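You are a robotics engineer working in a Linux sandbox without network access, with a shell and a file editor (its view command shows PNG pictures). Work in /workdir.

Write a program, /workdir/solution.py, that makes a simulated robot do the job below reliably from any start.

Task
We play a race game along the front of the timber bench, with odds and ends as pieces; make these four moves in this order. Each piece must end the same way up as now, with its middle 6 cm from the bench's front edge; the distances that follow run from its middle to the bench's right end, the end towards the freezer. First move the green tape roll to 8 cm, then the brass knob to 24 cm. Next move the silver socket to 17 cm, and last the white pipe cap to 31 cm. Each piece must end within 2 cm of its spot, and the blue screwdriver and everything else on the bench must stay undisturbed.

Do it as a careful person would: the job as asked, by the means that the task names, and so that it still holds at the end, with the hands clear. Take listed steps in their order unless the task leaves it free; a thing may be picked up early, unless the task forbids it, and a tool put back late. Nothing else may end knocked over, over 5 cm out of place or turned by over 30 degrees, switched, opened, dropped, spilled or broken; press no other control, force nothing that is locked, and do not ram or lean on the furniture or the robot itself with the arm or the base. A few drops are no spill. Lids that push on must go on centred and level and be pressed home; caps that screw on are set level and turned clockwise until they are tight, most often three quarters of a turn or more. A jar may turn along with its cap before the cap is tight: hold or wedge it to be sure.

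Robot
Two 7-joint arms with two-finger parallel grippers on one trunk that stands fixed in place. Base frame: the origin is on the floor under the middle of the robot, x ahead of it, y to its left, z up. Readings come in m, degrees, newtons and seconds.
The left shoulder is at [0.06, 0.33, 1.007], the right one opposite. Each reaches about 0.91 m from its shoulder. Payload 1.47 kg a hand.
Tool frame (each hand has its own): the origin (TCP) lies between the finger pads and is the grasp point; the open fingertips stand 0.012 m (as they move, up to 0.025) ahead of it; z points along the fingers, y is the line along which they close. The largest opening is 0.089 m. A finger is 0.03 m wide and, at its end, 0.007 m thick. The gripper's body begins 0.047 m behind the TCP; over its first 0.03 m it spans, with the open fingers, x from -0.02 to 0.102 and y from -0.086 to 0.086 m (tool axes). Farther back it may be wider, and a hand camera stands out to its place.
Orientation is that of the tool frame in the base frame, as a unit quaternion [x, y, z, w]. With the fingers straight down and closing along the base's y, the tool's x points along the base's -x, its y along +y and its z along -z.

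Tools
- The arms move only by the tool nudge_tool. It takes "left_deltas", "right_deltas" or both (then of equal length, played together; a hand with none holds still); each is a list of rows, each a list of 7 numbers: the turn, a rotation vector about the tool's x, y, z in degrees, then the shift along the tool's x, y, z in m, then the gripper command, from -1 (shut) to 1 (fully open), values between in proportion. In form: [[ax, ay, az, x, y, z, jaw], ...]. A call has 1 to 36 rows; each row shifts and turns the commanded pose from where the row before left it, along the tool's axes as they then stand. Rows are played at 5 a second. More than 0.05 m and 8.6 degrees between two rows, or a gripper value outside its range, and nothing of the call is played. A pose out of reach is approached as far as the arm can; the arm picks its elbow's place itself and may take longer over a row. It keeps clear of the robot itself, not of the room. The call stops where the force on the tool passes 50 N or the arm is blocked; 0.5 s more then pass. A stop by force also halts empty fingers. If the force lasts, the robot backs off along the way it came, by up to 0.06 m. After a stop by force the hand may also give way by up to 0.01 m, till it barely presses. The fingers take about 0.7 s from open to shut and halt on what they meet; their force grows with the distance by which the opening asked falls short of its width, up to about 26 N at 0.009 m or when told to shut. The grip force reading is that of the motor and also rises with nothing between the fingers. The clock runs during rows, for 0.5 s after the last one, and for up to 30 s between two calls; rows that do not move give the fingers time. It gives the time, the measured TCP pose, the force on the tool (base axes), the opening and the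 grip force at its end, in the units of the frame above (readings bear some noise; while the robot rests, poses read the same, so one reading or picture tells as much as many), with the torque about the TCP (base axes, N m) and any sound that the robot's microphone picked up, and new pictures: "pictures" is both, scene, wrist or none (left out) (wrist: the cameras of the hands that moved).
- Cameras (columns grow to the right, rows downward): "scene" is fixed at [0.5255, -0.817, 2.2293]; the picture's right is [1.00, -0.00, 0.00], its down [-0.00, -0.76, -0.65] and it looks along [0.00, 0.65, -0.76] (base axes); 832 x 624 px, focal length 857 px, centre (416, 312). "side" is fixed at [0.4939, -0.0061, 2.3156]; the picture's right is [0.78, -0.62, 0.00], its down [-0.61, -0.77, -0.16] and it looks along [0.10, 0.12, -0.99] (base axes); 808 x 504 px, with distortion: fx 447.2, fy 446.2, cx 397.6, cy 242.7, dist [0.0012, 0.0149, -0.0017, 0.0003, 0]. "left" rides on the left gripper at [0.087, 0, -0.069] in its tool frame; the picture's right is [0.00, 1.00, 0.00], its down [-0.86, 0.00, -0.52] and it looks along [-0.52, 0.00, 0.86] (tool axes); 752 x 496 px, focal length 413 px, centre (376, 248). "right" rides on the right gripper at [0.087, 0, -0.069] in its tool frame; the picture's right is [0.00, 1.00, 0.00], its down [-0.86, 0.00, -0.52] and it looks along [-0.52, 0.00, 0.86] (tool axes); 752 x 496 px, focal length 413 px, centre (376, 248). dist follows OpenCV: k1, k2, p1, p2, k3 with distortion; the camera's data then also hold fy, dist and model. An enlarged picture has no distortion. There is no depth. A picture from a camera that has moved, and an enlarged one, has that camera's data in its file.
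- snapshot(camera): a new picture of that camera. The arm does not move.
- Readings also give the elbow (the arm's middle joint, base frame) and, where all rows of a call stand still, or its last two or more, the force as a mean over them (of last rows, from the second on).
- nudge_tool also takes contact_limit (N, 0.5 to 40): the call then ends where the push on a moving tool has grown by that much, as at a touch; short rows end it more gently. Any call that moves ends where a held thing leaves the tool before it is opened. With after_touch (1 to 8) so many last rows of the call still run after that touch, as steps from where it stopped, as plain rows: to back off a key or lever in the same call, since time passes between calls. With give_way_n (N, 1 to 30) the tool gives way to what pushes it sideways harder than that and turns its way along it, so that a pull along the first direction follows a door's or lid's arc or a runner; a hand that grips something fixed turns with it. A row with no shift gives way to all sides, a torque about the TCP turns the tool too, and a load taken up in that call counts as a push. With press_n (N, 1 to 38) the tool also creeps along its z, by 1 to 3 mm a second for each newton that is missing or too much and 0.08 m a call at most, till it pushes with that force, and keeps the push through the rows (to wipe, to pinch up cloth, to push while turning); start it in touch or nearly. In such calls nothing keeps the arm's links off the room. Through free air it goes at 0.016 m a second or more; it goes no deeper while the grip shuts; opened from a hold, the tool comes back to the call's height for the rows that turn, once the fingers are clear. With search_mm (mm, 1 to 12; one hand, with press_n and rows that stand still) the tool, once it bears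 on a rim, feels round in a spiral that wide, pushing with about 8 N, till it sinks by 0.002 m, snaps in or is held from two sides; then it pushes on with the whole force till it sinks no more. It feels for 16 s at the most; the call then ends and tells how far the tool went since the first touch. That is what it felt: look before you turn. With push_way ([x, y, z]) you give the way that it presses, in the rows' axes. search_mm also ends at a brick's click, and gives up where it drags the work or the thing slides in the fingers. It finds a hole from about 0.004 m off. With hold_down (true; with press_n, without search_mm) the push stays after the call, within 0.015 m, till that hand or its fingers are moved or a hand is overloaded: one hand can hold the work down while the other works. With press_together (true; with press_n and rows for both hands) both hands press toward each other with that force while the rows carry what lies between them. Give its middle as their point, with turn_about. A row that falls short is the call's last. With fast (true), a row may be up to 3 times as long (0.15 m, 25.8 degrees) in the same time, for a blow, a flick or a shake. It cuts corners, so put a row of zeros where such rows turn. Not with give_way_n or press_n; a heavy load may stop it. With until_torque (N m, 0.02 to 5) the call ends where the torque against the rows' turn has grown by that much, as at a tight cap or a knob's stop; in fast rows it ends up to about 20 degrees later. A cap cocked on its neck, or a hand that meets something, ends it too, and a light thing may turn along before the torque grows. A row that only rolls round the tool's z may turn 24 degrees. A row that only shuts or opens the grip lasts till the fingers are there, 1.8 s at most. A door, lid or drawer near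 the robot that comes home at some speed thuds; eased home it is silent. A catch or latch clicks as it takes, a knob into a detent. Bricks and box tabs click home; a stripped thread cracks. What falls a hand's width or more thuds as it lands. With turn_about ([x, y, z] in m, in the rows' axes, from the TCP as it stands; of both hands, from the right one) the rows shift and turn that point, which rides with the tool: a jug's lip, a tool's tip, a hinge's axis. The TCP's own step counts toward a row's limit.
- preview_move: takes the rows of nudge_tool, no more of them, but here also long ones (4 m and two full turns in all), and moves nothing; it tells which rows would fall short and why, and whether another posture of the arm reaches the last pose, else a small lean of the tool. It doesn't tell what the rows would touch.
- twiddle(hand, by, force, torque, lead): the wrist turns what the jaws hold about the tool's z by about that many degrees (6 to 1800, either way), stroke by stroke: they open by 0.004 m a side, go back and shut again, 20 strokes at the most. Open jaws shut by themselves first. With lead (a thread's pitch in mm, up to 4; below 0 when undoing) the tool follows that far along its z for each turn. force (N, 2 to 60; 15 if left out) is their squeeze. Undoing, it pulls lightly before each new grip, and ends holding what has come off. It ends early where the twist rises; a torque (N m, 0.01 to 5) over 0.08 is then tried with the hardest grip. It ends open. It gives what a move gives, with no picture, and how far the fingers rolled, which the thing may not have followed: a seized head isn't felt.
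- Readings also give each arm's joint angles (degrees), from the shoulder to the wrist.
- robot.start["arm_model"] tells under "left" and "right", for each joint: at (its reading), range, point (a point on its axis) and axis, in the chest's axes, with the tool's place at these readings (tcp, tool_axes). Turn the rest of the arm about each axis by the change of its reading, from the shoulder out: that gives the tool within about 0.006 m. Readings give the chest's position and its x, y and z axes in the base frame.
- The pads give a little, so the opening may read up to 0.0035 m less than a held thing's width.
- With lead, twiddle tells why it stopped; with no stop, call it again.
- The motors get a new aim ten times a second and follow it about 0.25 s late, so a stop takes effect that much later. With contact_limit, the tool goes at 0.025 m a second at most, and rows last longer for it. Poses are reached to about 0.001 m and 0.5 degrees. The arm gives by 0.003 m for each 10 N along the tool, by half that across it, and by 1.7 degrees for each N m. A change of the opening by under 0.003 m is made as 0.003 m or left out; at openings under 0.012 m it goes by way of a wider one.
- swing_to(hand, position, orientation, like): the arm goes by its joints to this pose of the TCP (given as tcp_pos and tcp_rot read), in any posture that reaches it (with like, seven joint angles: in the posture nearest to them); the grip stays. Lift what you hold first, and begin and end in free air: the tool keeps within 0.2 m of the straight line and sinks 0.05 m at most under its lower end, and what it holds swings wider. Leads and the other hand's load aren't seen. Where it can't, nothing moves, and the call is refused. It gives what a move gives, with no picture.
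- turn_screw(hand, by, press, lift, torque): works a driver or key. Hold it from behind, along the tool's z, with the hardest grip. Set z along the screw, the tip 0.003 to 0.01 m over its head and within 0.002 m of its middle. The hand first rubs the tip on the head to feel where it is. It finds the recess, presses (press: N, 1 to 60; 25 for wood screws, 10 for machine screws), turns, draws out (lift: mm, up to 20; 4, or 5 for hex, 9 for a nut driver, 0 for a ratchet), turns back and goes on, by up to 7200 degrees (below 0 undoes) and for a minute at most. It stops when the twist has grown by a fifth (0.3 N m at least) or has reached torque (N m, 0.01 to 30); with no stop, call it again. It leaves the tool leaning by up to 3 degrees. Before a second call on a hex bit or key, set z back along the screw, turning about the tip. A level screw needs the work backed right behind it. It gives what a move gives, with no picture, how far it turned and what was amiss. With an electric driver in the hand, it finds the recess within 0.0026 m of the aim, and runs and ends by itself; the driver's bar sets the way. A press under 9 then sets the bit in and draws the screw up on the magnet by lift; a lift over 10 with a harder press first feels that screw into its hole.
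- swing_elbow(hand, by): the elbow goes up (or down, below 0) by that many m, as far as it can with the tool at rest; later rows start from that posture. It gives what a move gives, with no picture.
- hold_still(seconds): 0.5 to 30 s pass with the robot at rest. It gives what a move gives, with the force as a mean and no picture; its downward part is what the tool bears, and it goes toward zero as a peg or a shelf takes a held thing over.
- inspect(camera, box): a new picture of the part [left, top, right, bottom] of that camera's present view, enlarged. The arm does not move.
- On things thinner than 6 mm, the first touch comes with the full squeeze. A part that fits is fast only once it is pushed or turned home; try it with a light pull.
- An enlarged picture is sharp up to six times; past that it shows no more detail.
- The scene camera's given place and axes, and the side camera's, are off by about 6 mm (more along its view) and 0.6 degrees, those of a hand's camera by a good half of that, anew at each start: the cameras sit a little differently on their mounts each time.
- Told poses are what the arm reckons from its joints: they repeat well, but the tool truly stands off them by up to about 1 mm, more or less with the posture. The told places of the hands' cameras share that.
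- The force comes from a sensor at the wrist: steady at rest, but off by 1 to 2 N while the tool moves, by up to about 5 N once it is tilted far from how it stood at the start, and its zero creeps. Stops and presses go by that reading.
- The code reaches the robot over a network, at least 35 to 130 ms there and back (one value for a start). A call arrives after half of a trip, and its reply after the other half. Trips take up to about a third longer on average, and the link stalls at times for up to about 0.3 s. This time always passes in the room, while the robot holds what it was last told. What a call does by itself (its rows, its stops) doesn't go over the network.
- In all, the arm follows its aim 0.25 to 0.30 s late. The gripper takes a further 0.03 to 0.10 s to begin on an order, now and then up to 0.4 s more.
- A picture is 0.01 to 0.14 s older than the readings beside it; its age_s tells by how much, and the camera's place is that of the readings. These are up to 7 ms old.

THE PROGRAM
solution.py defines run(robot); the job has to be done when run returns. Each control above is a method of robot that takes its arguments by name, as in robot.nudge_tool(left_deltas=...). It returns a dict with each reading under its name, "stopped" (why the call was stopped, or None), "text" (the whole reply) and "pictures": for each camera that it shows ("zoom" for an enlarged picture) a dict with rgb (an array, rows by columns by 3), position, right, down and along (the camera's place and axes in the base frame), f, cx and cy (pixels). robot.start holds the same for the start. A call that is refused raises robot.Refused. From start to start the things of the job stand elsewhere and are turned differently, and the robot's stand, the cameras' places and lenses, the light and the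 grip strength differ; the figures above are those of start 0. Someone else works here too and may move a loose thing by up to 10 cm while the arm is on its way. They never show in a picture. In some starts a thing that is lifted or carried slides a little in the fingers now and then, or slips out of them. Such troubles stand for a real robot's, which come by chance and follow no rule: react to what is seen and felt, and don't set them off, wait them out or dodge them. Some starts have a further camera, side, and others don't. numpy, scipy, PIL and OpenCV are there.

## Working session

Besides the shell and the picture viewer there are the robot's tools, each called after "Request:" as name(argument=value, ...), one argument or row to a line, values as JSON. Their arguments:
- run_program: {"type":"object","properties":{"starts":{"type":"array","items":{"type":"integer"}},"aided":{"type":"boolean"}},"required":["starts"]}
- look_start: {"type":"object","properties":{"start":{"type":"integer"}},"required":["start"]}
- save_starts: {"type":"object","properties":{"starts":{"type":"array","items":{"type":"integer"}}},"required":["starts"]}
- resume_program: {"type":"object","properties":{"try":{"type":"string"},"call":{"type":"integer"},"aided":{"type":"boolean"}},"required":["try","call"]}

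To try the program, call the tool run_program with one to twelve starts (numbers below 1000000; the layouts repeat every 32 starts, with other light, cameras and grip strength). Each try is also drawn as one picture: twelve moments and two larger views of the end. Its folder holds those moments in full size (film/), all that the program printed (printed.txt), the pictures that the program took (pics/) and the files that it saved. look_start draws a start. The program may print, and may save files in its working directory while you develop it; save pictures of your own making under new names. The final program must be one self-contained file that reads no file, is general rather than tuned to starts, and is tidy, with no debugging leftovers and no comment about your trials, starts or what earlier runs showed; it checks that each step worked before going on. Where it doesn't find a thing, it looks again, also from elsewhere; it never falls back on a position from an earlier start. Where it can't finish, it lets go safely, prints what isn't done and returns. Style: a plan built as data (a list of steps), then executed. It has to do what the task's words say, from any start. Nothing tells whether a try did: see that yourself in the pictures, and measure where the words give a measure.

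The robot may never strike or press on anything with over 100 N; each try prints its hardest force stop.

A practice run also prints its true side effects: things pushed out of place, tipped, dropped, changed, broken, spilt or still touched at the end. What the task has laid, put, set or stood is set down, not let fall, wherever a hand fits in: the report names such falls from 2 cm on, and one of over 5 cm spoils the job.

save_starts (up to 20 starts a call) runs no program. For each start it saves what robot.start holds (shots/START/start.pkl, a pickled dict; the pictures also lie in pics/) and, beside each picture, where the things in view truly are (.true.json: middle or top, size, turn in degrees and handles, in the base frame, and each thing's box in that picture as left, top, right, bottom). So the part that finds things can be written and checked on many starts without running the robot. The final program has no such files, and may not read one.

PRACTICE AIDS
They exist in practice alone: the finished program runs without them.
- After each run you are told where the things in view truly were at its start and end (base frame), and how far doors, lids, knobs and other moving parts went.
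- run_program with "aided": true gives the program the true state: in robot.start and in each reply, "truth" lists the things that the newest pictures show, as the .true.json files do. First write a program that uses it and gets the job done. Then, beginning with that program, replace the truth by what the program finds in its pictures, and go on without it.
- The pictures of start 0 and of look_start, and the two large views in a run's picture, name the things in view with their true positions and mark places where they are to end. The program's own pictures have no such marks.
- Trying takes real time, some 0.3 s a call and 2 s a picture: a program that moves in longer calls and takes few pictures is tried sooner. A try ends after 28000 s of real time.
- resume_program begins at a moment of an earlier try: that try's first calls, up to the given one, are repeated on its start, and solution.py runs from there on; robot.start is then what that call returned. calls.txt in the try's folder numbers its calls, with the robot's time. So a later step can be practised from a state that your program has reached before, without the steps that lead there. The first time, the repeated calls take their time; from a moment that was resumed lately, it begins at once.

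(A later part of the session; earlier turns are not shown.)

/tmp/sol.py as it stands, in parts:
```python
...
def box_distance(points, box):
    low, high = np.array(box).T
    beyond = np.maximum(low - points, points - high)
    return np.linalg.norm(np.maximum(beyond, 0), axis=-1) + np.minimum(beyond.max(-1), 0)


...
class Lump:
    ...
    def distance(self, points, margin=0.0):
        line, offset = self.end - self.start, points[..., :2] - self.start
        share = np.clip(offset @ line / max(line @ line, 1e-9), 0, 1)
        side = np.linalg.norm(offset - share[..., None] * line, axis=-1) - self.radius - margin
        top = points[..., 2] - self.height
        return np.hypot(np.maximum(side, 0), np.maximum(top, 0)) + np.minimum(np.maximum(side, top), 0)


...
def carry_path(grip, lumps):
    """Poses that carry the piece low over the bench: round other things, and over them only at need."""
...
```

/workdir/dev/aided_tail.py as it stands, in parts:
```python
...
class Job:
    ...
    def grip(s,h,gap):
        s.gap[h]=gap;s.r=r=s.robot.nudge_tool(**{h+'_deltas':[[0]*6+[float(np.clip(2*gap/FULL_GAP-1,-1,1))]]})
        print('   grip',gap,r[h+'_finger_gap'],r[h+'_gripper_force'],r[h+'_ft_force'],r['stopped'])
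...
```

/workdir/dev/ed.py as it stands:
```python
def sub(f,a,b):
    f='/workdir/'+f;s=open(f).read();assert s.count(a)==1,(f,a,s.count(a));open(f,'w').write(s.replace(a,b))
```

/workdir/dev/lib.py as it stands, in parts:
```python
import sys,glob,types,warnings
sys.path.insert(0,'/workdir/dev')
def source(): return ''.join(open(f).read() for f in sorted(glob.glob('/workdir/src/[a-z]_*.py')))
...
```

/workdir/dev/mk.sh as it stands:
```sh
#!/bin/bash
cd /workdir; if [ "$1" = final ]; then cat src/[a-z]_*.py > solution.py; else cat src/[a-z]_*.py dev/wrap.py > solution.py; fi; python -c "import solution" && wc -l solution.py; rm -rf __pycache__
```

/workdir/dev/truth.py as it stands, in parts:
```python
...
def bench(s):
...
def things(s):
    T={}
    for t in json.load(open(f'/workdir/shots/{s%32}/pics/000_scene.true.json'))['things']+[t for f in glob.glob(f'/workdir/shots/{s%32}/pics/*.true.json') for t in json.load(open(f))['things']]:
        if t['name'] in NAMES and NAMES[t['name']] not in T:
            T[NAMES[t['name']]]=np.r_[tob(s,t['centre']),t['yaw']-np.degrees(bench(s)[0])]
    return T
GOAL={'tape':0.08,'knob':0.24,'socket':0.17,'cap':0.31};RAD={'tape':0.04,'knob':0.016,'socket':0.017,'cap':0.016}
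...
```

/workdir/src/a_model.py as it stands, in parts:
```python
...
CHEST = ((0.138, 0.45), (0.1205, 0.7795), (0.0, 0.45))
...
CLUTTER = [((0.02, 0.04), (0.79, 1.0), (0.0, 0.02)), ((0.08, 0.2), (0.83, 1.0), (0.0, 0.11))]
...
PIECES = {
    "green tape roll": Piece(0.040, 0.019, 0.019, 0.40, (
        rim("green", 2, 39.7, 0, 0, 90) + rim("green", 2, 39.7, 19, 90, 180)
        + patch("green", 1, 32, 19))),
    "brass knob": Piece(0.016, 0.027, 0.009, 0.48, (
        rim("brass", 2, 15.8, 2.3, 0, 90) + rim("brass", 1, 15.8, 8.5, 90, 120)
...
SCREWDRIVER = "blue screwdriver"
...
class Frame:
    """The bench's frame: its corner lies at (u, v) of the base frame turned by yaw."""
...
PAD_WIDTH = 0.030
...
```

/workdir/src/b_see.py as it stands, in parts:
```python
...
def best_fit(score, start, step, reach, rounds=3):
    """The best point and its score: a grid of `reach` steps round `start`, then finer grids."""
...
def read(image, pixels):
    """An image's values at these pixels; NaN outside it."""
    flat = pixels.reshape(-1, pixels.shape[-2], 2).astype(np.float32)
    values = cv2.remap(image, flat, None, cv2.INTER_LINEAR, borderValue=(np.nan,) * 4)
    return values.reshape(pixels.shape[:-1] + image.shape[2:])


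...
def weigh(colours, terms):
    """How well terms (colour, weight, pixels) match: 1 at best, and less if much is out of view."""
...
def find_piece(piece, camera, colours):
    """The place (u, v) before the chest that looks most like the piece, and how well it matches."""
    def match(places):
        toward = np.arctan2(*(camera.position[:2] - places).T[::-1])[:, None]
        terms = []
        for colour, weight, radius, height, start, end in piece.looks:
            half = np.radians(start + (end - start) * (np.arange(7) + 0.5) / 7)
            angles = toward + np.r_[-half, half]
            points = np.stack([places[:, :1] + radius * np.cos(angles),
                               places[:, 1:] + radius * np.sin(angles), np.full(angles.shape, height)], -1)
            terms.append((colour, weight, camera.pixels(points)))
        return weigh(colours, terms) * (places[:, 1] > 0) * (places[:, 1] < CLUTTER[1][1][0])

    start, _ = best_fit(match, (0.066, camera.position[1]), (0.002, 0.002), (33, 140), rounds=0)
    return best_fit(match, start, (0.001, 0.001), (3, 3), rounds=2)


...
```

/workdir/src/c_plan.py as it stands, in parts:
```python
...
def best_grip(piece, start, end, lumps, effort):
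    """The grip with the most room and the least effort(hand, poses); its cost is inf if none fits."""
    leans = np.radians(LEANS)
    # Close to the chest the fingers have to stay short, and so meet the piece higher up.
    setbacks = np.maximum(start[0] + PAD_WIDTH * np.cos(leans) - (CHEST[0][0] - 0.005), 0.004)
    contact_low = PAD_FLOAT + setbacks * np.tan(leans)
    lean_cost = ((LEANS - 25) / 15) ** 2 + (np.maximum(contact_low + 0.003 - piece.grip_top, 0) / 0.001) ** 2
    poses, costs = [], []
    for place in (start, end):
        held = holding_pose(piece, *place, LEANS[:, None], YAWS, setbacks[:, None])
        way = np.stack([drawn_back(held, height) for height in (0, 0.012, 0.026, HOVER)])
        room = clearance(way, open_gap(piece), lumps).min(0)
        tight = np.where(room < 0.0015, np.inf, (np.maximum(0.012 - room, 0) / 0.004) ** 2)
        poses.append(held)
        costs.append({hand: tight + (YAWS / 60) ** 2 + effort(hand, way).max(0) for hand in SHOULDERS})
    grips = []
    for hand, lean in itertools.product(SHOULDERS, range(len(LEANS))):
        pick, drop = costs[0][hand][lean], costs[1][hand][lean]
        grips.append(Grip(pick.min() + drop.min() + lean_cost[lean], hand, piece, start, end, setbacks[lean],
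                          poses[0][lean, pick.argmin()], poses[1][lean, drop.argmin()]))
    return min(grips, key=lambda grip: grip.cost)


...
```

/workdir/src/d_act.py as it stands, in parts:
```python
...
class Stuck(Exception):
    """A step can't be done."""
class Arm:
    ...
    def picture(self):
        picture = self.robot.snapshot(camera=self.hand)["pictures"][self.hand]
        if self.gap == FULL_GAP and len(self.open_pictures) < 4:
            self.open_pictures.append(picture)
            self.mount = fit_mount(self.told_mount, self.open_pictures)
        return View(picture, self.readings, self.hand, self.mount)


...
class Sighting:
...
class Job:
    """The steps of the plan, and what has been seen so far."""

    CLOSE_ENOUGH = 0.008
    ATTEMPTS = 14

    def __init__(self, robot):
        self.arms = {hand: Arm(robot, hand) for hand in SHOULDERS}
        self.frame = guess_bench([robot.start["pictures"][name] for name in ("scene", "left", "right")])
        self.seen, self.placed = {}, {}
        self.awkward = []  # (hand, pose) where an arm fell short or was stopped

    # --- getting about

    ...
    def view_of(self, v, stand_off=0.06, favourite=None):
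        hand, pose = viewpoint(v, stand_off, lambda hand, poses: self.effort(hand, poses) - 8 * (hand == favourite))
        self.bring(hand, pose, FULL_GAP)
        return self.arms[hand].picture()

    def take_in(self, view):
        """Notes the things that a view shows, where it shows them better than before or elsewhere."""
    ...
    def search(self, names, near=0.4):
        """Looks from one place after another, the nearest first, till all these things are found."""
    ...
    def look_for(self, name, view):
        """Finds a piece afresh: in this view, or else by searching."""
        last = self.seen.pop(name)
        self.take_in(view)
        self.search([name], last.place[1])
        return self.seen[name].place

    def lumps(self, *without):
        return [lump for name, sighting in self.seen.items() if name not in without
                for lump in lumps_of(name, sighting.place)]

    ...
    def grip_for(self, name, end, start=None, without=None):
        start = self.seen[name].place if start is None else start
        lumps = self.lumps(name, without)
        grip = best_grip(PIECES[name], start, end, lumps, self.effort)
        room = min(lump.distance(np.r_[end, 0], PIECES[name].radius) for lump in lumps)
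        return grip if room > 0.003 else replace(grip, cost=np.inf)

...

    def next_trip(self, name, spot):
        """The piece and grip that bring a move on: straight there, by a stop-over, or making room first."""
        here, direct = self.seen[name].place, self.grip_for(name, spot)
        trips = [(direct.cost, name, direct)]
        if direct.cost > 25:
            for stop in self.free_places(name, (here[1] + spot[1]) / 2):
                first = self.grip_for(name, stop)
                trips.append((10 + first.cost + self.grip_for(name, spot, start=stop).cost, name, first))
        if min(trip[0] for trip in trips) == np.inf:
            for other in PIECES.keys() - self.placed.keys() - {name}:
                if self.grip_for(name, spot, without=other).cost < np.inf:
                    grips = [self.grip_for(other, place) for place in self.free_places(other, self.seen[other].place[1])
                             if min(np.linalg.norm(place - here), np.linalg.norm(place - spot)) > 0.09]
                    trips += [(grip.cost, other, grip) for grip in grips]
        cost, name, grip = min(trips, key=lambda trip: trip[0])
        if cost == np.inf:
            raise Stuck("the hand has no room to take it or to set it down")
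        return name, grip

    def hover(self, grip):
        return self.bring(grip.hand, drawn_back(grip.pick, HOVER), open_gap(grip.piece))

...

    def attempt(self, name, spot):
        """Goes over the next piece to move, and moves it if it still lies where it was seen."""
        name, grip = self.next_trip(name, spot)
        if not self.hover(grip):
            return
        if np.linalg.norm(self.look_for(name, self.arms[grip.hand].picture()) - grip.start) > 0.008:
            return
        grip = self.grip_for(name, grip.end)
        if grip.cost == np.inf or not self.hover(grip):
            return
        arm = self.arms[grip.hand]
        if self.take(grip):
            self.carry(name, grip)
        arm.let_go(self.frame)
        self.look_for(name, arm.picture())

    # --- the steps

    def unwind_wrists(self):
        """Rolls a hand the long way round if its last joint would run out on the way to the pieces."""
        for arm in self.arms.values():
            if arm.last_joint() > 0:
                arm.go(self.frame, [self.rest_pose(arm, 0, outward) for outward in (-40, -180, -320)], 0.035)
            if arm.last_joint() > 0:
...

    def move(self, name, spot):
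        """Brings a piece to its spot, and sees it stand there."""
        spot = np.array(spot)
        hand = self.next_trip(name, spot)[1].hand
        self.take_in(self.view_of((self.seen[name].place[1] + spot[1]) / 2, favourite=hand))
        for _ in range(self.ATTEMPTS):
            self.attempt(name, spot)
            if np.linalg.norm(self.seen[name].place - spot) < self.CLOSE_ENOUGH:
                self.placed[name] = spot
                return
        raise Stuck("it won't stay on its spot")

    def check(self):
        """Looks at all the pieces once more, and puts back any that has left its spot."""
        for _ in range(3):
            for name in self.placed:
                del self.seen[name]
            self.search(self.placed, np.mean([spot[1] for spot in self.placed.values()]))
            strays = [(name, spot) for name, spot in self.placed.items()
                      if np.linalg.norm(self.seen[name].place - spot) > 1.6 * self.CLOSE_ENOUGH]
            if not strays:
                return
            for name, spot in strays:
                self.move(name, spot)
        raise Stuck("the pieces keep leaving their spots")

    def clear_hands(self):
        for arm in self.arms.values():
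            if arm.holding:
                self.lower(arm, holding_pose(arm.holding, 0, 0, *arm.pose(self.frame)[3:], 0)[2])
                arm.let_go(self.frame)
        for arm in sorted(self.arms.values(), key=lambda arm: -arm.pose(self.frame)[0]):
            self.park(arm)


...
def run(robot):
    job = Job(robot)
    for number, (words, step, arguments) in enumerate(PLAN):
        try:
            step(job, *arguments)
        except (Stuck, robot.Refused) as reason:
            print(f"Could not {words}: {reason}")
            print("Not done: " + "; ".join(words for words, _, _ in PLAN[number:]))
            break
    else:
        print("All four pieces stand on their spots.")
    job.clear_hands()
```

```bash
cd /workdir; cat dev/wrap.py; cat dev/digest.py; ls runs; python dev/digest.py 010 011 012 013 | head -120
```

```text
# ================= DEV LOGGING (not part of the final program)
import pickle as _pk, time as _tm, traceback as _tb, sys as _sys
np.set_printoptions(suppress=True, linewidth=220, precision=4)
_TN={'tape roll':'green tape roll','cabinet knob':'brass knob','socket':'silver socket','pipe cap':'white pipe cap','screwdriver':SCREWDRIVER}
class _Dev:
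    job=None;log=[];out=[];true={};n=0;clock=0
def _say(*a): _Dev.out.append(' '.join(str(x) for x in a))
def _who():
    f=_sys._getframe(2);names=[]
    while f and f.f_code.co_name!='run':
        if not f.f_code.co_name.startswith(('_','<')) and f.f_code.co_name not in('play','go','call','wrapped'): names.append(f.f_code.co_name)
        f=f.f_back
    return '/'.join(names[::-1])
def _note(r,tag,hand):
    F=_Dev.job.frame if _Dev.job and hasattr(_Dev.job,'frame') else None
    for t in r.get('truth') or []:
        if t['name'] in _TN and 'centre' in t:
            c=np.array(t['centre']);k=_TN[t['name']]
            if k==SCREWDRIVER and (F is None or F.from_base(c)[1]>0.8 or F.from_base(c)[0]>0.15): continue
            if F and k in _Dev.true and (np.linalg.norm(c-_Dev.true[k][0])>0.0025 or t.get('tilt',0)>2): _say('      TRUTH',k,F.from_base(_Dev.true[k][0]).round(3),'->',F.from_base(c).round(3),'tilt',t.get('tilt'))
            _Dev.true[k]=(c,t['yaw'])
    if r.get('pictures'):
        pics={k:{**p,'rgb':cv2.imencode('.png',p['rgb'])[1]} for k,p in r['pictures'].items() if k!='side'}
        _Dev.log.append(dict(tag=tag,hand=hand,n=_Dev.n,frame=F.numbers if F else None,r={**{k:v for k,v in r.items() if k!='pictures'},'pictures':pics}))
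class _Proxy:
    def __init__(s,robot): s._r=robot;s.start=robot.start;s.Refused=robot.Refused;s.last=robot.start;_note(robot.start,'start',None)
    def __getattr__(s,name):
        def call(**k):
            who=_who();_Dev.n+=1;r=getattr(s._r,name)(**k)
            if name=='snapshot': _note({**s.last,**r},who,k['camera']);_say(_Dev.n,'snap',k['camera'],who);return r
            s.last=r;_Dev.clock=r['clock'];hs=[h for h in('left','right') if h+'_deltas' in k or k.get('hand')==h]
            for h in hs:
                F=_Dev.job.frame;p,A=tool_pose(r,h);A=F.axes.T@A
                pose=np.r_[F.from_base(p).round(4),np.degrees([np.arctan2(-A[2,0],-A[2,2]),np.arctan2(-A[0,1],A[1,1])]).round(1)]
                _say(_Dev.n,f"{r['clock']:.0f}s",h[0],name[:5],who,len(k.get(h+'_deltas',[])),pose,'STOP '+str(r['stopped']) if r['stopped'] else '','gap',r[h+'_finger_gap'],'F',np.round(r[h+'_ft_force'],1),'j',np.round(r[h+'_joint angles']).astype(int))
            _note(r,who,hs[0] if hs else None)
            return r
        return call
def _wrap(owner,name,after):
    f=getattr(owner,name) if not isinstance(owner,dict) else owner[name]
    def wrapped(*a,**k):
        r=f(*a,**k);after(r,*a,**k);return r
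    if isinstance(owner,dict): owner[name]=wrapped
    else: setattr(owner,name,wrapped)
def _err(name,place):
    if name not in _Dev.true: return ''
    c,y=_Dev.true[name];F=_Dev.job.frame;t=F.from_base(c)[:2]
    if name==SCREWDRIVER: place=place[:2]+0.051*np.array([np.cos(place[2]),np.sin(place[2])])
    return 'err '+str(((place[:2]-t)*1000).round(1))
def _fp(r,piece,*a,**k):
    name=[n for n,p in PIECES.items() if p is piece][0]
    if r[1]>piece.least_match-0.12: _say('      see',name,r[0].round(4),f'q{r[1]:.2f}',_err(name,r[0]) ,'' if r[1]>=piece.least_match else '(rejected)')
def _fs(r,*a,**k):
    if r[1]>0.7: _say('      see driver',r[0].round(3),f'q{r[1]:.2f}',_err(SCREWDRIVER,r[0]),'' if r[1]>=SCREWDRIVER_LEAST_MATCH else '(rejected)')
_wrap(globals(),'find_piece',_fp);_wrap(globals(),'find_screwdriver',_fs)
_wrap(globals(),'fit_bench',lambda r,*a,**k:_say('   BENCH',np.degrees(r[0].numbers[0]).round(2),r[0].numbers[1:].round(4),r[1:]))
_wrap(globals(),'guess_bench',lambda r,*a,**k:_say('   GUESS',np.degrees(r.numbers[0]).round(2),r.numbers[1:].round(4)))
_wrap(Job,'next_trip',lambda r,*a,**k:_say('   TRIP',r[0],r[1].hand,f'c{r[1].cost:.1f}',r[1].start.round(3),r[1].end.round(3),r[1].pick.round(3),r[1].drop.round(3)))
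_init=Job.__init__
def _job_init(s,robot): _Dev.job=s;_init(s,robot)
Job.__init__=_job_init
_run=run
def run(robot):
    t=_tm.process_time()
    try: _run(_Proxy(robot))
    except Exception: _say(_tb.format_exc());print(_tb.format_exc()[-600:])
    finally:
        J=_Dev.job
        _say('END',{k:v.place.round(4).tolist() for k,v in J.seen.items()})
        print('calls',_Dev.n,'clock',_Dev.clock,'cpu',round(_tm.process_time()-t),'stops',sum('STOP' in l for l in _Dev.out),'awk',len(J.awkward),'frame',np.degrees(J.frame.numbers[0]).round(2),J.frame.numbers[1:].round(4))
        open('dev.txt','w').write('\n'.join(_Dev.out)+'\n');_pk.dump(_Dev.log,open('log.pkl','wb'))
import sys,glob,re,numpy as np
def vec(s): return np.array([float(x) for x in s.split()])
for f in sorted(glob.glob('/workdir/runs/*/dev.txt')):
    if not any(a in f for a in sys.argv[1:]): continue
    out=[];last='';snaps=0;jmin=0;qs={};errs={}
    for l in open(f):
        m=re.match(r'(\d+) (\d+)s (\w) \w+ (\S+) \d+ \[(.*?)\] (.*?) ?gap (\S+) F \[(.*?)\] j \[(.*?)\]',l)
        if m:
            n,t,h,who,pose,stop,gap,F,j=m.groups();who='/'.join(who.split('/')[-2:]);last=f'#{n} {who}';F=vec(F);j=vec(j);jmin=min(jmin,j[6])
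            if stop: out.append(f"{last} STOP {re.sub(r'.*?: ','',stop,count=1)[:40]} at {vec(pose)[:3].round(3).tolist()} gap {gap} F{F.round().tolist()}")
            elif np.linalg.norm(F)>5: out.append(f'{last} F {F.tolist()}')
            continue
        m=re.match(r'(\d+) snap \w+ (\S+)',l)
        if m:
            last=f'#{m[1]} snap';snaps+=1
            if 'search' in m[2] and not m[2].startswith('check'): out.append(f'{last} {m[2]}')
            continue
        m=re.match(r' +TRUTH (.*?) \[(.*?)\] -> \[(.*?)\] tilt (\S+)',l)
        if m:
            a,b=vec(m[2]),vec(m[3])
            if float(m[4])>4 or not re.search('carry|lower',last): out.append(f'{last} {m[1].split()[-1]} {a.tolist()}->{b.tolist()} tilt {m[4]}')
            continue
        m=re.match(r' +see (.*?) \[.*?\] q(\S+) (?:err \[(.*?)\])? ?(.*)',l)
        if m and m[3] and 'rej' not in m[4]:
            e=np.linalg.norm(vec(m[3]));k=m[1].split()[-1];errs[k]=max(errs.get(k,0),e)
            if e>7: out.append(f'{last} see {k} q{m[2]} err {m[3]}')
        if 'Traceback' in l or 'Error' in l: out.append(l.strip())
    print(f.split('/')[-2],'snaps',snaps,'j7min',jmin,'err',{k:round(float(v),1) for k,v in errs.items()})
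    for o in out: print('    ',o)
003_start7
004_start4
005_start0
006_start4
007_start0
008_start0
009_start1
009_start19
009_start2
009_start3
009_start31
009_start4
009_start5
009_start7
010_start12
010_start6
011_start10
011_start20
011_start23
011_start26
011_start30
011_start36
011_start37
011_start40
011_start46
011_start63
012_start26
012_start27
012_start63
012_start9
013_start107
013_start109
013_start111
013_start113
013_start114
013_start115
013_start117
013_start118
013_start120
013_start121
013_start124
013_start125
010_start12 snaps 17 j7min -128.0 err {'roll': 2.2, 'knob': 2.1, 'cap': 1.7, 'socket': 2.7, 'driver': 1.8}
010_start6 snaps 23 j7min -168.0 err {'roll': 2.0, 'knob': 3.0, 'socket': 2.9, 'cap': 1.7, 'driver': 1.1}
     #12 snap survey/search/view_of/picture
     #14 snap survey/search/view_of/picture
     #17 snap survey/search/view_of/picture
     #20 snap survey/search/view_of/picture
     #23 snap survey/search/view_of/picture
     #26 snap survey/search/view_of/picture
     #34 attempt/carry F [-0.6, 0.3, -10.6]
     #34 attempt/carry roll [0.106, 0.235, 0.01]->[0.104, 0.236, 0.017] tilt 10
     #35 attempt/carry roll [0.104, 0.236, 0.017]->[0.06, 0.08, 0.026] tilt 25
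011_start10 snaps 17 j7min -166.0 err {'roll': 3.5, 'knob': 5.7, 'socket': 6.7, 'cap': 4.3, 'driver': 3.2}
011_start20 snaps 17 j7min -167.0 err {'roll': 2.1, 'socket': 2.4, 'knob': 2.0, 'cap': 1.9, 'driver': 2.8}
     #44 carry/lower STOP the force on the tool changed by as much at [0.05, 0.171, 0.042] gap 0.0331 F[-2.0, -0.0, 0.0]
011_start23 snaps 18 j7min -168.0 err {'roll': 2.5, 'knob': 2.9, 'socket': 3.0, 'cap': 2.8, 'driver': 0.5}
     #30 snap move/attempt/look_for/search/view_of/picture
011_start26 snaps 32 j7min -123.0 err {'roll': 2.2, 'knob': 2.2, 'socket': 2.5, 'cap': 2.1, 'driver': 1.9}
     #102 let_go/set_gap knob [0.059, 0.24, 0.016]->[0.059, 0.24, 0.013] tilt 0
     #108 bring/travel socket [0.017, 0.501, 0.015]->[0.07, 0.496, 0.015] tilt 0
     #119 carry/lower STOP the force on the tool changed by as much at [0.054, 0.172, 0.035] gap 0.0333 F[0.0, 1.0, 1.0]
011_start30 snaps 17 j7min -168.0 err {'roll': 3.5, 'socket': 3.7, 'knob': 3.3, 'cap': 6.6, 'driver': 1.0}
011_start36 snaps 17 j7min -172.0 err {'roll': 2.2, 'knob': 2.0, 'socket': 3.3, 'cap': 2.1, 'driver': 4.1}
011_start37 snaps 17 j7min -172.0 err {'roll': 3.3, 'knob': 2.5, 'socket': 3.1, 'cap': 3.0, 'driver': 1.5}
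011_start40 snaps 17 j7min -174.0 err {'roll': 1.9, 'knob': 2.3, 'socket': 2.2, 'cap': 3.1, 'driver': 0.4}
011_start46 snaps 17 j7min -167.0 err {'roll': 2.4, 'knob': 3.3, 'socket': 3.5, 'cap': 3.8, 'driver': 4.8}
     #44 carry/lower STOP the force on the tool changed by as much at [0.054, 0.169, 0.043] gap 0.0331 F[-1.0, -2.0, 1.0]
011_start63 snaps 14 j7min -131.0 err {'roll': 1.7, 'knob': 1.9, 'socket': 1.3, 'cap': 1.1, 'driver': 1.6}
012_start26 snaps 17 j7min -137.0 err {'roll': 1.9, 'knob': 2.4, 'socket': 3.5, 'cap': 2.4, 'driver': 1.9}
012_start27 snaps 17 j7min -175.0 err {'roll': 2.7, 'knob': 2.3, 'socket': 382.6, 'cap': 1.9, 'driver': 3.4}
     #54 snap see socket q0.67 err  64.3 377.2
012_start63 snaps 17 j7min -162.0 err {'roll': 1.7, 'knob': 1.4, 'socket': 1.4, 'cap': 2.0, 'driver': 0.7}
     #20 carry/lower STOP the force on the tool changed by as much at [0.062, 0.078, 0.035] gap 0.0788 F[0.0, -0.0, 0.0]
     #56 carry/lower STOP the force on the tool changed by as much at [0.049, 0.31, 0.043] gap 0.0295 F[0.0, 0.0, 1.0]
012_start9 snaps 17 j7min -175.0 err {'roll': 2.7, 'knob': 2.0, 'socket': 2.8, 'cap': 2.4, 'driver': 1.9}
013_start107 snaps 17 j7min -176.0 err {'roll': 1.8, 'knob': 4.8, 'socket': 2.2, 'cap': 4.4, 'driver': 0.9}
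013_start109 snaps 19 j7min -169.0 err {'roll': 3.2, 'knob': 4.3, 'cap': 6.9, 'driver': 1.6, 'socket': 2.2}
     #12 snap survey/search/view_of/picture
     #32 snap move/attempt/look_for/search/view_of/picture
013_start111 snaps 17 j7min -176.0 err {'roll': 3.1, 'knob': 3.2, 'socket': 3.7, 'cap': 4.5, 'driver': 1.6}
013_start113 snaps 17 j7min -175.0 err {'roll': 1.9, 'knob': 2.1, 'socket': 2.5, 'cap': 1.8, 'driver': 0.9}
013_start114 snaps 18 j7min -168.0 err {'roll': 2.3, 'knob': 1.8, 'socket': 2.0, 'cap': 4.1, 'driver': 0.5}
     #26 bring/travel knob [0.067, 0.354, 0.013]->[0.045, 0.42, 0.014] tilt 0
     #26 bring/travel knob [0.045, 0.42, 0.014]->[0.044, 0.427, 0.013] tilt 0
     #60 carry/lower STOP the force on the tool changed by as much at [0.052, 0.309, 0.041] gap 0.0296 F[0.0, 0.0, 1.0]
013_start115 snaps 18 j7min -165.0 err {'roll': 3.8, 'knob': 5.2, 'socket': 4.5, 'cap': 5.6, 'driver': 1.1}
     #14 bring/travel roll [0.042, 0.266, 0.01]->[0.072, 0.308, 0.01] tilt 0
013_start117 snaps 17 j7min -169.0 err {'roll': 2.0, 'knob': 3.0, 'cap': 2.9, 'socket': 5.1, 'driver': 2.5}
     #47 carry/lower STOP the force on the tool changed by as much at [0.049, 0.175, 0.042] gap 0.0331 F[-1.0, 0.0, 1.0]
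013_start118 snaps 17 j7min -168.0 err {'roll': 1.7, 'knob': 2.6, 'socket': 2.5, 'cap': 3.4, 'driver': 1.4}
     #20 carry/lower F [2.4, 0.7, 4.4]
013_start120 snaps 17 j7min -173.0 err {'roll': 1.7, 'knob': 1.5, 'socket': 1.3, 'cap': 2.4, 'driver': 1.2}
013_start121 snaps 17 j7min -168.0 err {'roll': 2.7, 'socket': 3.8, 'knob': 2.5, 'cap': 3.3, 'driver': 1.1}
013_start124 snaps 21 j7min -176.0 err {'roll': 2.9, 'knob': 4.0, 'socket': 5.9, 'cap': 3.4, 'driver': 1.9}
     #48 bring/travel knob [0.062, 0.24, 0.013]->[0.1, 0.193, 0.013] tilt 0
013_start125 snaps 19 j7min -173.0 err {'roll': 2.4, 'knob': 3.8, 'socket': 1.8, 'cap': 2.1, 'driver': 1.0}
     #26 bring/travel knob [0.022, 0.418, 0.013]->[0.044, 0.371, 0.013] tilt 0
     #26 bring/travel knob [0.044, 0.371, 0.013]->[0.046, 0.367, 0.013] tilt 0
     #28 bring/travel knob [0.046, 0.367, 0.013]->[0.058, 0.342, 0.013] tilt 0
```

View /workdir/start0/pics/000_scene.png

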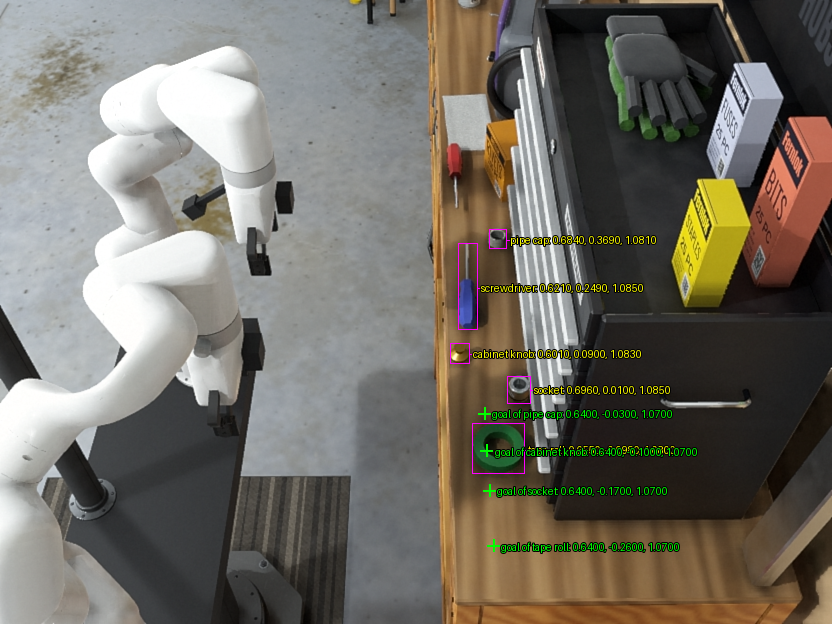

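```bash
cd /workdir/dev; cp -r ../src ../src_bak_ctx; cat ed.py; cat > /tmp/e1.py <<'EOF'
import sys; sys.path.insert(0,'/workdir/dev')
from ed import sub
sub('b_see.py','''    """The place (u, v) before the chest that looks most like the piece, and how well it matches."""''',
'''    """The place (u, v) near the front edge that looks most like the piece, and how well it matches."""''')
sub('b_see.py','''        return weigh(colours, terms) * (places[:, 1] > 0) * (places[:, 1] < CLUTTER[1][1][0])

    start, _ = best_fit(match, (0.066, camera.position[1]), (0.002, 0.002), (33, 140), rounds=0)
''','''        u, v = places.T
        free_top = (v > 0) & (v < CLUTTER[1][1][0]) & ((u < CHEST[0][0]) | (v < CHEST[1][0] - piece.radius))
        return weigh(colours, terms) * free_top

    start, _ = best_fit(match, (0.086, camera.position[1]), (0.002, 0.002), (43, 140), rounds=0)
''')
sub('c_plan.py','''    setbacks = np.maximum(start[0] + PAD_WIDTH * np.cos(leans) - (CHEST[0][0] - 0.005), 0.004)
''','''    depth = start[0] if start[1] + piece.radius > CHEST[1][0] - 0.01 else 0
    setbacks = np.maximum(depth + PAD_WIDTH * np.cos(leans) - (CHEST[0][0] - 0.005), 0.004)
''')
sub('d_act.py','''        if np.linalg.norm(self.look_for(name, self.arms[grip.hand].picture()) - grip.start) > 0.008:
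            return
''','''        place = self.look_for(name, self.arms[grip.hand].picture())
        if np.linalg.norm(place - grip.start) > 0.008 or self.strays():
            return
''')
sub('d_act.py','''    def lumps(self, *without):''','''    def strays(self):
        """The pieces that were placed and have been seen off their spots since."""
        return [name for name, spot in self.placed.items()
                if np.linalg.norm(self.seen[name].place - spot) > self.STRAYED]

    def lumps(self, *without):''')
sub('d_act.py','''    CLOSE_ENOUGH = 0.008
''','''    CLOSE_ENOUGH = 0.008
    STRAYED = 0.013
''')
sub('d_act.py','''        self.look_for(name, arm.picture())

    # --- the steps
''','''        self.look_for(name, arm.picture())

    def put_back_strays(self):
        for name in self.strays():
            if name in self.strays():
                self.move(name, self.placed.pop(name))

    # --- the steps
''')
sub('d_act.py','''        """Brings a piece to its spot, and sees it stand there."""''','''        """Brings a piece to its spot and sees it stand there; earlier pieces that have strayed go first."""''')
sub('d_act.py','''        for _ in range(self.ATTEMPTS):
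            self.attempt(name, spot)
''','''        for _ in range(self.ATTEMPTS):
            self.put_back_strays()
            self.attempt(name, spot)
''')
sub('d_act.py','''            strays = [(name, spot) for name, spot in self.placed.items()
                      if np.linalg.norm(self.seen[name].place - spot) > 1.6 * self.CLOSE_ENOUGH]
            if not strays:
                return
            for name, spot in strays:
                self.move(name, spot)
''','''            if not self.strays():
                return
            self.put_back_strays()
''')
EOF
python /tmp/e1.py; cd /workdir; grep -n "STRAYED\|strays" src/d_act.py; grep -v "see \|^ *[0-9]* .* nudge" runs/011_start26/dev.txt | sed -n 1,200p | cut -c1-200 | tail -70
```

```text
def sub(f,a,b):
    f='/workdir/'+f;s=open(f).read();assert s.count(a)==1,(f,a,s.count(a));open(f,'w').write(s.replace(a,b))
306:            strays = [(name, spot) for name, spot in self.placed.items()
308:            if not strays:
310:            for name, spot in strays:
      TRUTH green tape roll [0.06  0.186 0.021] -> [0.06  0.186 0.01 ] tilt 0
21 snap left move/attempt/picture
   TRIP green tape roll left c0.0 [0.059 0.186] [0.06 0.08] [ 0.062  0.185  0.022 25.    -5.   ] [ 0.063  0.08   0.022 25.     0.   ]
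23 snap left move/attempt/picture
      TRUTH green tape roll [0.061 0.185 0.01 ] -> [0.062 0.163 0.022] tilt 0
      TRUTH green tape roll [0.062 0.163 0.022] -> [0.062 0.165 0.01 ] tilt 0
31 snap left move/attempt/picture
   TRIP green tape roll left c0.0 [0.06  0.164] [0.06 0.08] [ 0.063  0.164  0.022 25.    -5.   ] [ 0.063  0.08   0.022 25.     0.   ]
33 snap left move/attempt/picture
      TRUTH green tape roll [0.062 0.165 0.01 ] -> [0.062 0.158 0.019] tilt 0
      TRUTH green tape roll [0.062 0.158 0.019] -> [0.062 0.158 0.01 ] tilt 0
41 snap left move/attempt/picture
   TRIP green tape roll left c0.0 [0.06  0.157] [0.06 0.08] [ 0.063  0.157  0.022 25.    -5.   ] [ 0.063  0.08   0.022 25.     0.   ]
43 snap left move/attempt/picture
      TRUTH green tape roll [0.062 0.156 0.01 ] -> [0.06  0.153 0.014] tilt 1
      TRUTH green tape roll [0.06  0.153 0.014] -> [0.06  0.154 0.01 ] tilt 0
51 snap left move/attempt/picture
   TRIP green tape roll left c0.0 [0.059 0.154] [0.06 0.08] [ 0.062  0.154  0.022 25.    -5.   ] [ 0.063  0.08   0.022 25.     0.   ]
53 snap left move/attempt/picture
58 snap left move/attempt/picture
   TRIP green tape roll left c0.3 [0.058 0.154] [0.06 0.08] [ 0.061  0.155  0.022 25.    22.   ] [ 0.063  0.081  0.022 25.    15.   ]
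   TRIP green tape roll left c0.6 [0.058 0.154] [0.06 0.08] [  0.063   0.151   0.022  20.    -30.   ] [  0.064   0.078   0.022  20.    -22.   ]
   TRIP green tape roll left c0.7 [0.058 0.154] [0.06 0.08] [  0.058   0.154   0.023  35.    -22.   ] [ 0.059  0.08   0.023 35.     5.   ]
62 snap left move/attempt/picture
      TRUTH green tape roll [0.06  0.155 0.01 ] -> [0.063 0.12  0.021] tilt 0
      TRUTH green tape roll [0.063 0.12  0.021] -> [0.062 0.121 0.01 ] tilt 0
70 snap left move/attempt/picture
   TRIP green tape roll left c0.7 [0.06  0.121] [0.06 0.08] [  0.059   0.121   0.023  35.    -22.   ] [ 0.059  0.08   0.023 35.     5.   ]
72 snap left move/attempt/picture
      TRUTH green tape roll [0.061 0.12  0.01 ] -> [0.062 0.105 0.021] tilt 0
      TRUTH green tape roll [0.062 0.105 0.021] -> [0.061 0.106 0.01 ] tilt 0
80 snap left move/attempt/picture
   TRIP green tape roll left c0.6 [0.059 0.106] [0.06 0.08] [ 0.058  0.106  0.023 35.     5.   ] [ 0.059  0.08   0.023 35.     5.   ]
   TRIP green tape roll left c0.8 [0.059 0.106] [0.06 0.08] [ 0.065  0.105  0.021 15.    -5.   ] [ 0.066  0.079  0.021 15.    -5.   ]
   TRIP green tape roll left c0.8 [0.059 0.106] [0.06 0.08] [  0.058   0.106   0.023  35.    -22.   ] [  0.059   0.08    0.023  35.    -22.   ]
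84 snap left move/attempt/picture
      TRUTH green tape roll [0.061 0.106 0.01 ] -> [0.062 0.08  0.021] tilt 0
      TRUTH green tape roll [0.062 0.08  0.021] -> [0.062 0.08  0.01 ] tilt 0
92 snap left move/attempt/picture
   TRIP brass knob left c0.2 [0.036 0.39 ] [0.06 0.24] [ 0.035  0.39   0.031 25.     0.   ] [ 0.059  0.24   0.031 25.    10.   ]
94 snap left move/view_of/picture
   TRIP brass knob left c0.2 [0.036 0.391] [0.06 0.24] [ 0.035  0.391  0.031 25.     0.   ] [ 0.059  0.24   0.031 25.    10.   ]
96 snap left move/attempt/picture
      TRUTH brass knob [0.037 0.39  0.014] -> [0.059 0.24  0.024] tilt 0
      TRUTH brass knob [0.059 0.24  0.024] -> [0.059 0.24  0.016] tilt 0
      TRUTH brass knob [0.059 0.24  0.016] -> [0.059 0.24  0.013] tilt 0
104 snap left move/attempt/picture
   TRIP silver socket left c6.6 [0.016 0.5  ] [0.06 0.17] [ 0.01   0.489  0.029 50.    60.   ] [ 0.047  0.17   0.029 50.     0.   ]
106 snap left move/view_of/picture
   TRIP silver socket left c6.6 [0.016 0.5  ] [0.06 0.17] [ 0.01   0.489  0.029 50.    60.   ] [ 0.047  0.17   0.029 50.     0.   ]
   TRIP silver socket left c11.3 [0.016 0.5  ] [0.06 0.17] [ 0.011  0.491  0.03  45.    60.   ] [  0.05    0.172   0.03   45.    -10.   ]
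      TRUTH silver socket [0.017 0.501 0.015] -> [0.07  0.496 0.015] tilt 0
   TRIP silver socket left c18.4 [0.016 0.5  ] [0.06 0.17] [ 0.01   0.489  0.029 50.    60.   ] [ 0.047  0.17   0.029 50.     0.   ]
   TRIP silver socket left c20.4 [0.016 0.5  ] [0.06 0.17] [  0.02    0.498   0.029  15.    -30.   ] [ 0.063  0.173  0.029 15.    40.   ]
111 snap left move/attempt/picture
   TRIP silver socket left c0.7 [0.069 0.497] [0.06 0.17] [ 0.063  0.496  0.031 35.    10.   ] [  0.055   0.172   0.031  35.    -22.   ]
113 snap left move/attempt/picture
      TRUTH silver socket [0.07  0.496 0.015] -> [0.066 0.179 0.023] tilt 1
      TRUTH silver socket [0.066 0.179 0.023] -> [0.061 0.17  0.023] tilt 1
      TRUTH silver socket [0.061 0.17  0.023] -> [0.061 0.17  0.015] tilt 1
122 snap left move/attempt/picture
   TRIP white pipe cap left c2.1 [0.112 0.43 ] [0.06 0.31] [ 0.104  0.43   0.03  40.     0.   ] [ 0.052  0.31   0.03  40.     0.   ]
124 snap left move/view_of/picture
   TRIP white pipe cap left c1.9 [0.112 0.43 ] [0.06 0.31] [ 0.103  0.43   0.03  40.     0.   ] [ 0.052  0.31   0.03  40.     0.   ]
126 snap left move/attempt/picture
      TRUTH white pipe cap [0.113 0.431 0.011] -> [0.064 0.31  0.023] tilt 1
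      TRUTH white pipe cap [0.064 0.31  0.023] -> [0.064 0.31  0.011] tilt 0
134 snap left move/attempt/picture
136 snap left check/search/view_of/picture
END {'blue screwdriver': [0.0139, 0.583, 1.4384], 'green tape roll': [0.0598, 0.0786], 'brass knob': [0.0582, 0.2402], 'silver socket': [0.0596, 0.1698], 'white pipe cap': [0.0628, 0.3095]}Traceback (most recent call last):
  File "/tmp/e1.py", line 3, in <module>
    sub('b_see.py','''    """The place (u, v) before the chest that looks most like the piece, and how well it matches."""''',
    ~~~^^^^^^^^^^^^^^^^^^^^^^^^^^^^^^^^^^^^^^^^^^^^^^^^^^^^^^^^^^^^^^^^^^^^^^^^^^^^^^^^^^^^^^^^^^^^^^^^^^^^^^^^^^^^^^^^^^^^^^^
    '''    """The place (u, v) near the front edge that looks most like the piece, and how well it matches."""''')
    ^^^^^^^^^^^^^^^^^^^^^^^^^^^^^^^^^^^^^^^^^^^^^^^^^^^^^^^^^^^^^^^^^^^^^^^^^^^^^^^^^^^^^^^^^^^^^^^^^^^^^^^^^^^^^^
  File "/workdir/dev/ed.py", line 2, in sub
    f='/workdir/'+f;s=open(f).read();assert s.count(a)==1,(f,a,s.count(a));open(f,'w').write(s.replace(a,b))
                      ~~~~^^^
FileNotFoundError: [Errno 2] No such file or directory: '/workdir/b_see.py'
```

```bash
cd /workdir/dev; cat > /tmp/e1.py <<'EOF'
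import sys; sys.path.insert(0,'/workdir/dev')
from ed import sub
sub('src/b_see.py','''    """The place (u, v) before the chest that looks most like the piece, and how well it matches."""''',
'''    """The place (u, v) near the front edge that looks most like the piece, and how well it matches."""''')
sub('src/b_see.py','''        return weigh(colours, terms) * (places[:, 1] > 0) * (places[:, 1] < CLUTTER[1][1][0])

    start, _ = best_fit(match, (0.066, camera.position[1]), (0.002, 0.002), (33, 140), rounds=0)
''','''        u, v = places.T
        free_top = (v > 0) & (v < CLUTTER[1][1][0]) & ((u < CHEST[0][0]) | (v < CHEST[1][0] - piece.radius))
        return weigh(colours, terms) * free_top

    start, _ = best_fit(match, (0.086, camera.position[1]), (0.002, 0.002), (43, 140), rounds=0)
''')
sub('src/c_plan.py','''    setbacks = np.maximum(start[0] + PAD_WIDTH * np.cos(leans) - (CHEST[0][0] - 0.005), 0.004)
''','''    depth = start[0] if start[1] + piece.radius > CHEST[1][0] - 0.01 else 0
    setbacks = np.maximum(depth + PAD_WIDTH * np.cos(leans) - (CHEST[0][0] - 0.005), 0.004)
''')
f='src/d_act.py'
sub(f,'''    CLOSE_ENOUGH = 0.008
''','''    CLOSE_ENOUGH = 0.008
    STRAYED = 0.013
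''')
sub(f,'''        self.seen, self.placed = {}, {}
''','''        self.seen = {}
        self.spots = {}  # of the pieces whose turn has come, in their order
        self.placed = set()
''')
sub(f,'''    def next_trip(self, name, spot):
        """The piece and grip that bring a move on: straight there, by a stop-over, or making room first."""
        here, direct = self.seen[name].place, self.grip_for(name, spot)
''','''    def due(self):
        """The earliest piece that is off its spot; one that has been seen on it gets more leeway."""
        for name, spot in self.spots.items():
            leeway = self.STRAYED if name in self.placed else self.CLOSE_ENOUGH
            if np.linalg.norm(self.seen[name].place - spot) > leeway:
                self.placed.discard(name)
                return name
            self.placed.add(name)
        return None

    def next_trip(self, name):
        """The piece and grip that bring a move on: straight there, by a stop-over, or making room first."""
        here, spot = self.seen[name].place, self.spots[name]
        direct = self.grip_for(name, spot)
''')
sub(f,'''            for other in PIECES.keys() - self.placed.keys() - {name}:
''','''            earlier = itertools.takewhile(lambda other: other != name, self.spots)
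            for other in sorted(PIECES.keys() - {name, *earlier}):
''')
sub(f,'''            raise Stuck("the hand has no room to take it or to set it down")
        return name, grip
''','''            raise Stuck(f"the hand has no room to take the {name} or to set it down")
        return name, grip
''')
sub(f,'''    def attempt(self, name, spot):
        """Goes over the next piece to move, and moves it if it still lies where it was seen."""
        name, grip = self.next_trip(name, spot)
        if not self.hover(grip):
            return
        if np.linalg.norm(self.look_for(name, self.arms[grip.hand].picture()) - grip.start) > 0.008:
            return
''','''    def attempt(self, due):
        """Goes over the next piece to move, and moves it if things still lie where they were seen."""
        name, grip = self.next_trip(due)
        if not self.hover(grip):
            return
        place = self.look_for(name, self.arms[grip.hand].picture())
        if np.linalg.norm(place - grip.start) > 0.008 or self.due() != due:
            return
''')
sub(f,'''        self.look_for(name, arm.picture())

    # --- the steps
''','''        self.look_for(name, arm.picture())

    def settle(self):
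        """Works on the earliest piece that is off its spot, till none is."""
        for _ in range(self.ATTEMPTS):
            if not self.due():
                return
            self.attempt(self.due())
        if self.due():
            raise Stuck(f"the {self.due()} won't stay on its spot")

    # --- the steps
''')
a=open('/workdir/'+f).read()
i,j=a.index('    def move(self, name, spot):'),a.index('    def clear_hands(self):')
a=a[:i]+'''    def move(self, name, spot):
        """Brings a piece to its spot, and sees it stand there."""
        self.spots[name] = np.array(spot)
        hand = self.next_trip(name)[1].hand
        self.take_in(self.view_of((self.seen[name].place[1] + spot[1]) / 2, favourite=hand))
        self.settle()

    def check(self):
        """Looks at all the pieces once more, and puts back any that has left its spot."""
        for _ in range(3):
            for name in self.spots:
                del self.seen[name]
            self.search(self.spots, np.mean([spot[1] for spot in self.spots.values()]))
            if not self.due():
                return
            self.settle()
        raise Stuck("the pieces keep leaving their spots")

'''+a[j:]
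open('/workdir/'+f,'w').write(a)
sub(f,'''    job.clear_hands()''','''    try:
        job.clear_hands()
    except robot.Refused as reason:
        print(f"Could not take the hands clear: {reason}")''')
EOF
python /tmp/e1.py; cd /workdir; sed -n '/def next_trip/,/return name, grip/p' src/d_act.py; cat dev/t_plan.py | head -50
```

```text
    def next_trip(self, name):
        """The piece and grip that bring a move on: straight there, by a stop-over, or making room first."""
        here, spot = self.seen[name].place, self.spots[name]
        direct = self.grip_for(name, spot)
        trips = [(direct.cost, name, direct)]
        if direct.cost > 25:
            for stop in self.free_places(name, (here[1] + spot[1]) / 2):
                first = self.grip_for(name, stop)
                trips.append((10 + first.cost + self.grip_for(name, spot, start=stop).cost, name, first))
        if min(trip[0] for trip in trips) == np.inf:
            earlier = itertools.takewhile(lambda other: other != name, self.spots)
            for other in sorted(PIECES.keys() - {name, *earlier}):
                if self.grip_for(name, spot, without=other).cost < np.inf:
                    grips = [self.grip_for(other, place) for place in self.free_places(other, self.seen[other].place[1])
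                             if min(np.linalg.norm(place - here), np.linalg.norm(place - spot)) > 0.09]
                    trips += [(grip.cost, other, grip) for grip in grips]
        cost, name, grip = min(trips, key=lambda trip: trip[0])
        if cost == np.inf:
            raise Stuck(f"the hand has no room to take the {name} or to set it down")
        return name, grip
from lib import *
import truth
N={'tape':'green tape roll','knob':'brass knob','socket':'silver socket','cap':'white pipe cap'}
def fake(s):
    j=Job.__new__(Job);j.frame=Frame(*truth.bench(s));j.placed={};j.awkward=[];T=truth.things(s)
    j.seen={N[n]:Sighting(T[n][:2],0.001,1) for n in N}
    a=np.radians(T['driver'][2]);j.seen[SCREWDRIVER]=Sighting(np.r_[T['driver'][:2]-0.051*np.array([np.cos(a),np.sin(a)]),a],0.001,1)
    return j
if __name__=='__main__':
  for s in ([int(a) for a in sys.argv[1:]] or range(32)):
    j=fake(s);out=[]
    for n,name in N.items():
        spot=np.array([0.06,truth.GOAL[n]])
        for k in range(4):
            t=time.time()
            try: nm,g=j.next_trip(name,spot)
            except Stuck as e: out.append(f'{n} STUCK');break
            t1=time.time();P=np.array(carry_path(g,j.lumps(nm)));t2=time.time()
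            out.append(f"{nm.split()[-1]} {g.hand[0]} c{g.cost:.0f} l{g.pick[3]:.0f} y{g.pick[4]:.0f}/{g.drop[4]:.0f} sb{g.setback*1000:.0f} lift{(P[:,2].max()-g.pick[2])*1000:.0f} t{t1-t:.1f}+{t2-t1:.1f}")
            j.seen[nm]=Sighting(g.end,0.001,1)
            if np.linalg.norm(j.seen[name].place-spot)<1e-3: j.placed[name]=spot;break
    print(s,' | '.join(out),flush=True)
```

```bash
cd /workdir; dev/mk.sh; cat dev/lib.py; nproc; cat > dev/t_mover.py <<'EOF'
from lib import *
import truth
from multiprocessing import Pool
N={'tape':'green tape roll','knob':'brass knob','socket':'silver socket','cap':'white pipe cap'}
def fake(s):
    j=Job.__new__(Job);j.frame=Frame(*truth.bench(s));j.placed=set();j.spots={};j.awkward=[];T=truth.things(s)
    j.seen={N[n]:Sighting(T[n][:2],0.001,1) for n in N}
    a=np.radians(T['driver'][2]);j.seen[SCREWDRIVER]=Sighting(np.r_[T['driver'][:2]-0.051*np.array([np.cos(a),np.sin(a)]),a],0.001,1)
    return j
def shove(j,name,rng,gap):
    p=j.seen[name].place;r=PIECES[name].radius
    for _ in range(300):
        a=rng.uniform(0,2*np.pi);q=p+rng.uniform(0.04,0.1)*np.array([np.cos(a),np.sin(a)])
        if q[0]<r or q[1]<r or q[1]>0.78: continue
        line=np.c_[np.linspace(p,q,8)[2:],np.zeros(6)]
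        if box_distance(np.r_[q,0.01],CHEST)<r+0.002: continue
        if min(l.distance(line,r).min() for l in j.lumps(name))<gap: continue
        j.seen[name]=Sighting(q,0.001,1);return q
def one(seed):
    rng=np.random.default_rng(seed);s=seed%32;j=fake(s);stage=rng.integers(5);out=[];worst=0;trips=0;what=''
    for k,(n,name) in enumerate(list(N.items())+[(None,None)]):
        if name: j.spots[name]=np.array([0.06,truth.GOAL[n]])
        if k==stage:
            who=rng.choice(list(j.spots)) if rng.random()<0.5 or not name else name
            q=shove(j,who,rng,0.005);what=f'stage{k} {who} -> {None if q is None else q.round(3)}'
        for _ in range(8):
            d=j.due()
            if not d: break
            try: nm,g=j.next_trip(d)
            except Stuck as e: return seed,s,what,'STUCK '+str(e),{k.split()[-1]:v.place.round(3).tolist() for k,v in j.seen.items()}
            carry_path(g,j.lumps(nm))
            worst=max(worst,g.cost);trips+=1;j.seen[nm]=Sighting(g.end,0.001,1)
        else: return seed,s,what,'LOOP',{k.split()[-1]:v.place.round(3).tolist() for k,v in j.seen.items()}
    return seed,s,what,'ok',round(worst),trips
if __name__=='__main__':
    with Pool(4) as P: R=P.map(one,range(int(sys.argv[1]),int(sys.argv[2])))
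    for r in R:
        if r[3]!='ok' or r[4]>40: print(r)
    print(len(R),'bad',sum(r[3]!='ok' for r in R))
EOF
cd dev; time OMP_NUM_THREADS=1 timeout 560 python t_mover.py 0 256
```

```text
988 solution.py
import sys,glob,types,warnings
sys.path.insert(0,'/workdir/dev')
def source(): return ''.join(open(f).read() for f in sorted(glob.glob('/workdir/src/[a-z]_*.py')))
open('/tmp/sol.py','w').write(source());sys.path.insert(0,'/tmp')
from sol import *
import data,pickle,time
np.set_printoptions(suppress=True,precision=4,linewidth=200)
NAME={'tape roll':'green tape roll','knob':'brass knob','socket':'silver socket','pipe cap':'white pipe cap','screwdriver':SCREWDRIVER}
def mounts(L):
    M={}
    for h in ('left','right'):
        r=L[0]['r'];told=Camera.as_told(r['pictures'][h]).within(*tool_pose(r,h))
        E=[e for e in L if e['hand']==h and e['r'][h+'_finger_gap']>0.088]
        M[h]=fit_mount(told,[e['r']['pictures'][h] for e in [L[0]]+E[:1]]);M[h].shift=(M[h].position-told.position)@told.axes.T
    return M
def view(e,M): h=e['hand'];return View(e['r']['pictures'][h],e['r'],h,M[h])
2
real	9m20.029s
user	0m0.344s
sys	0m0.056s
```

```bash
cd /workdir/dev; pkill -f t_mover; sed -i 's/^            carry_path(g,j.lumps(nm))$/            if k==stage and trips<9: carry_path(g,j.lumps(nm))/; s/Pool(4) as P: R=P.map(one,range(int(sys.argv\[1\]),int(sys.argv\[2\])))/Pool(2) as P:\n      R=[]\n      for r in P.imap(one,range(int(sys.argv[1]),int(sys.argv[2]))):\n        R.append(r)\n        if r[3]!="ok" or r[4]>40: print(r,flush=True)/; /^    for r in R:$/d; /^        if r\[3\]!=.ok. or r\[4\]>40: print(r)$/d' t_mover.py; tail -8 t_mover.py; time OMP_NUM_THREADS=1 timeout 500 python t_mover.py 0 8
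```

```text
    return seed,s,what,'ok',round(worst),trips
if __name__=='__main__':
    with Pool(2) as P:
      R=[]
      for r in P.imap(one,range(int(sys.argv[1]),int(sys.argv[2]))):
        R.append(r)
        if r[3]!="ok" or r[4]>40: print(r,flush=True)
    print(len(R),'bad',sum(r[3]!='ok' for r in R))
8 bad 0
real	0m17.350s
user	0m20.105s
sys	0m2.890s
```

```bash
cd /workdir/dev; time OMP_NUM_THREADS=1 timeout 570 python t_mover.py 8 200
```

```text
192 bad 0
real	5m43.626s
user	7m58.203s
sys	1m15.474s
```

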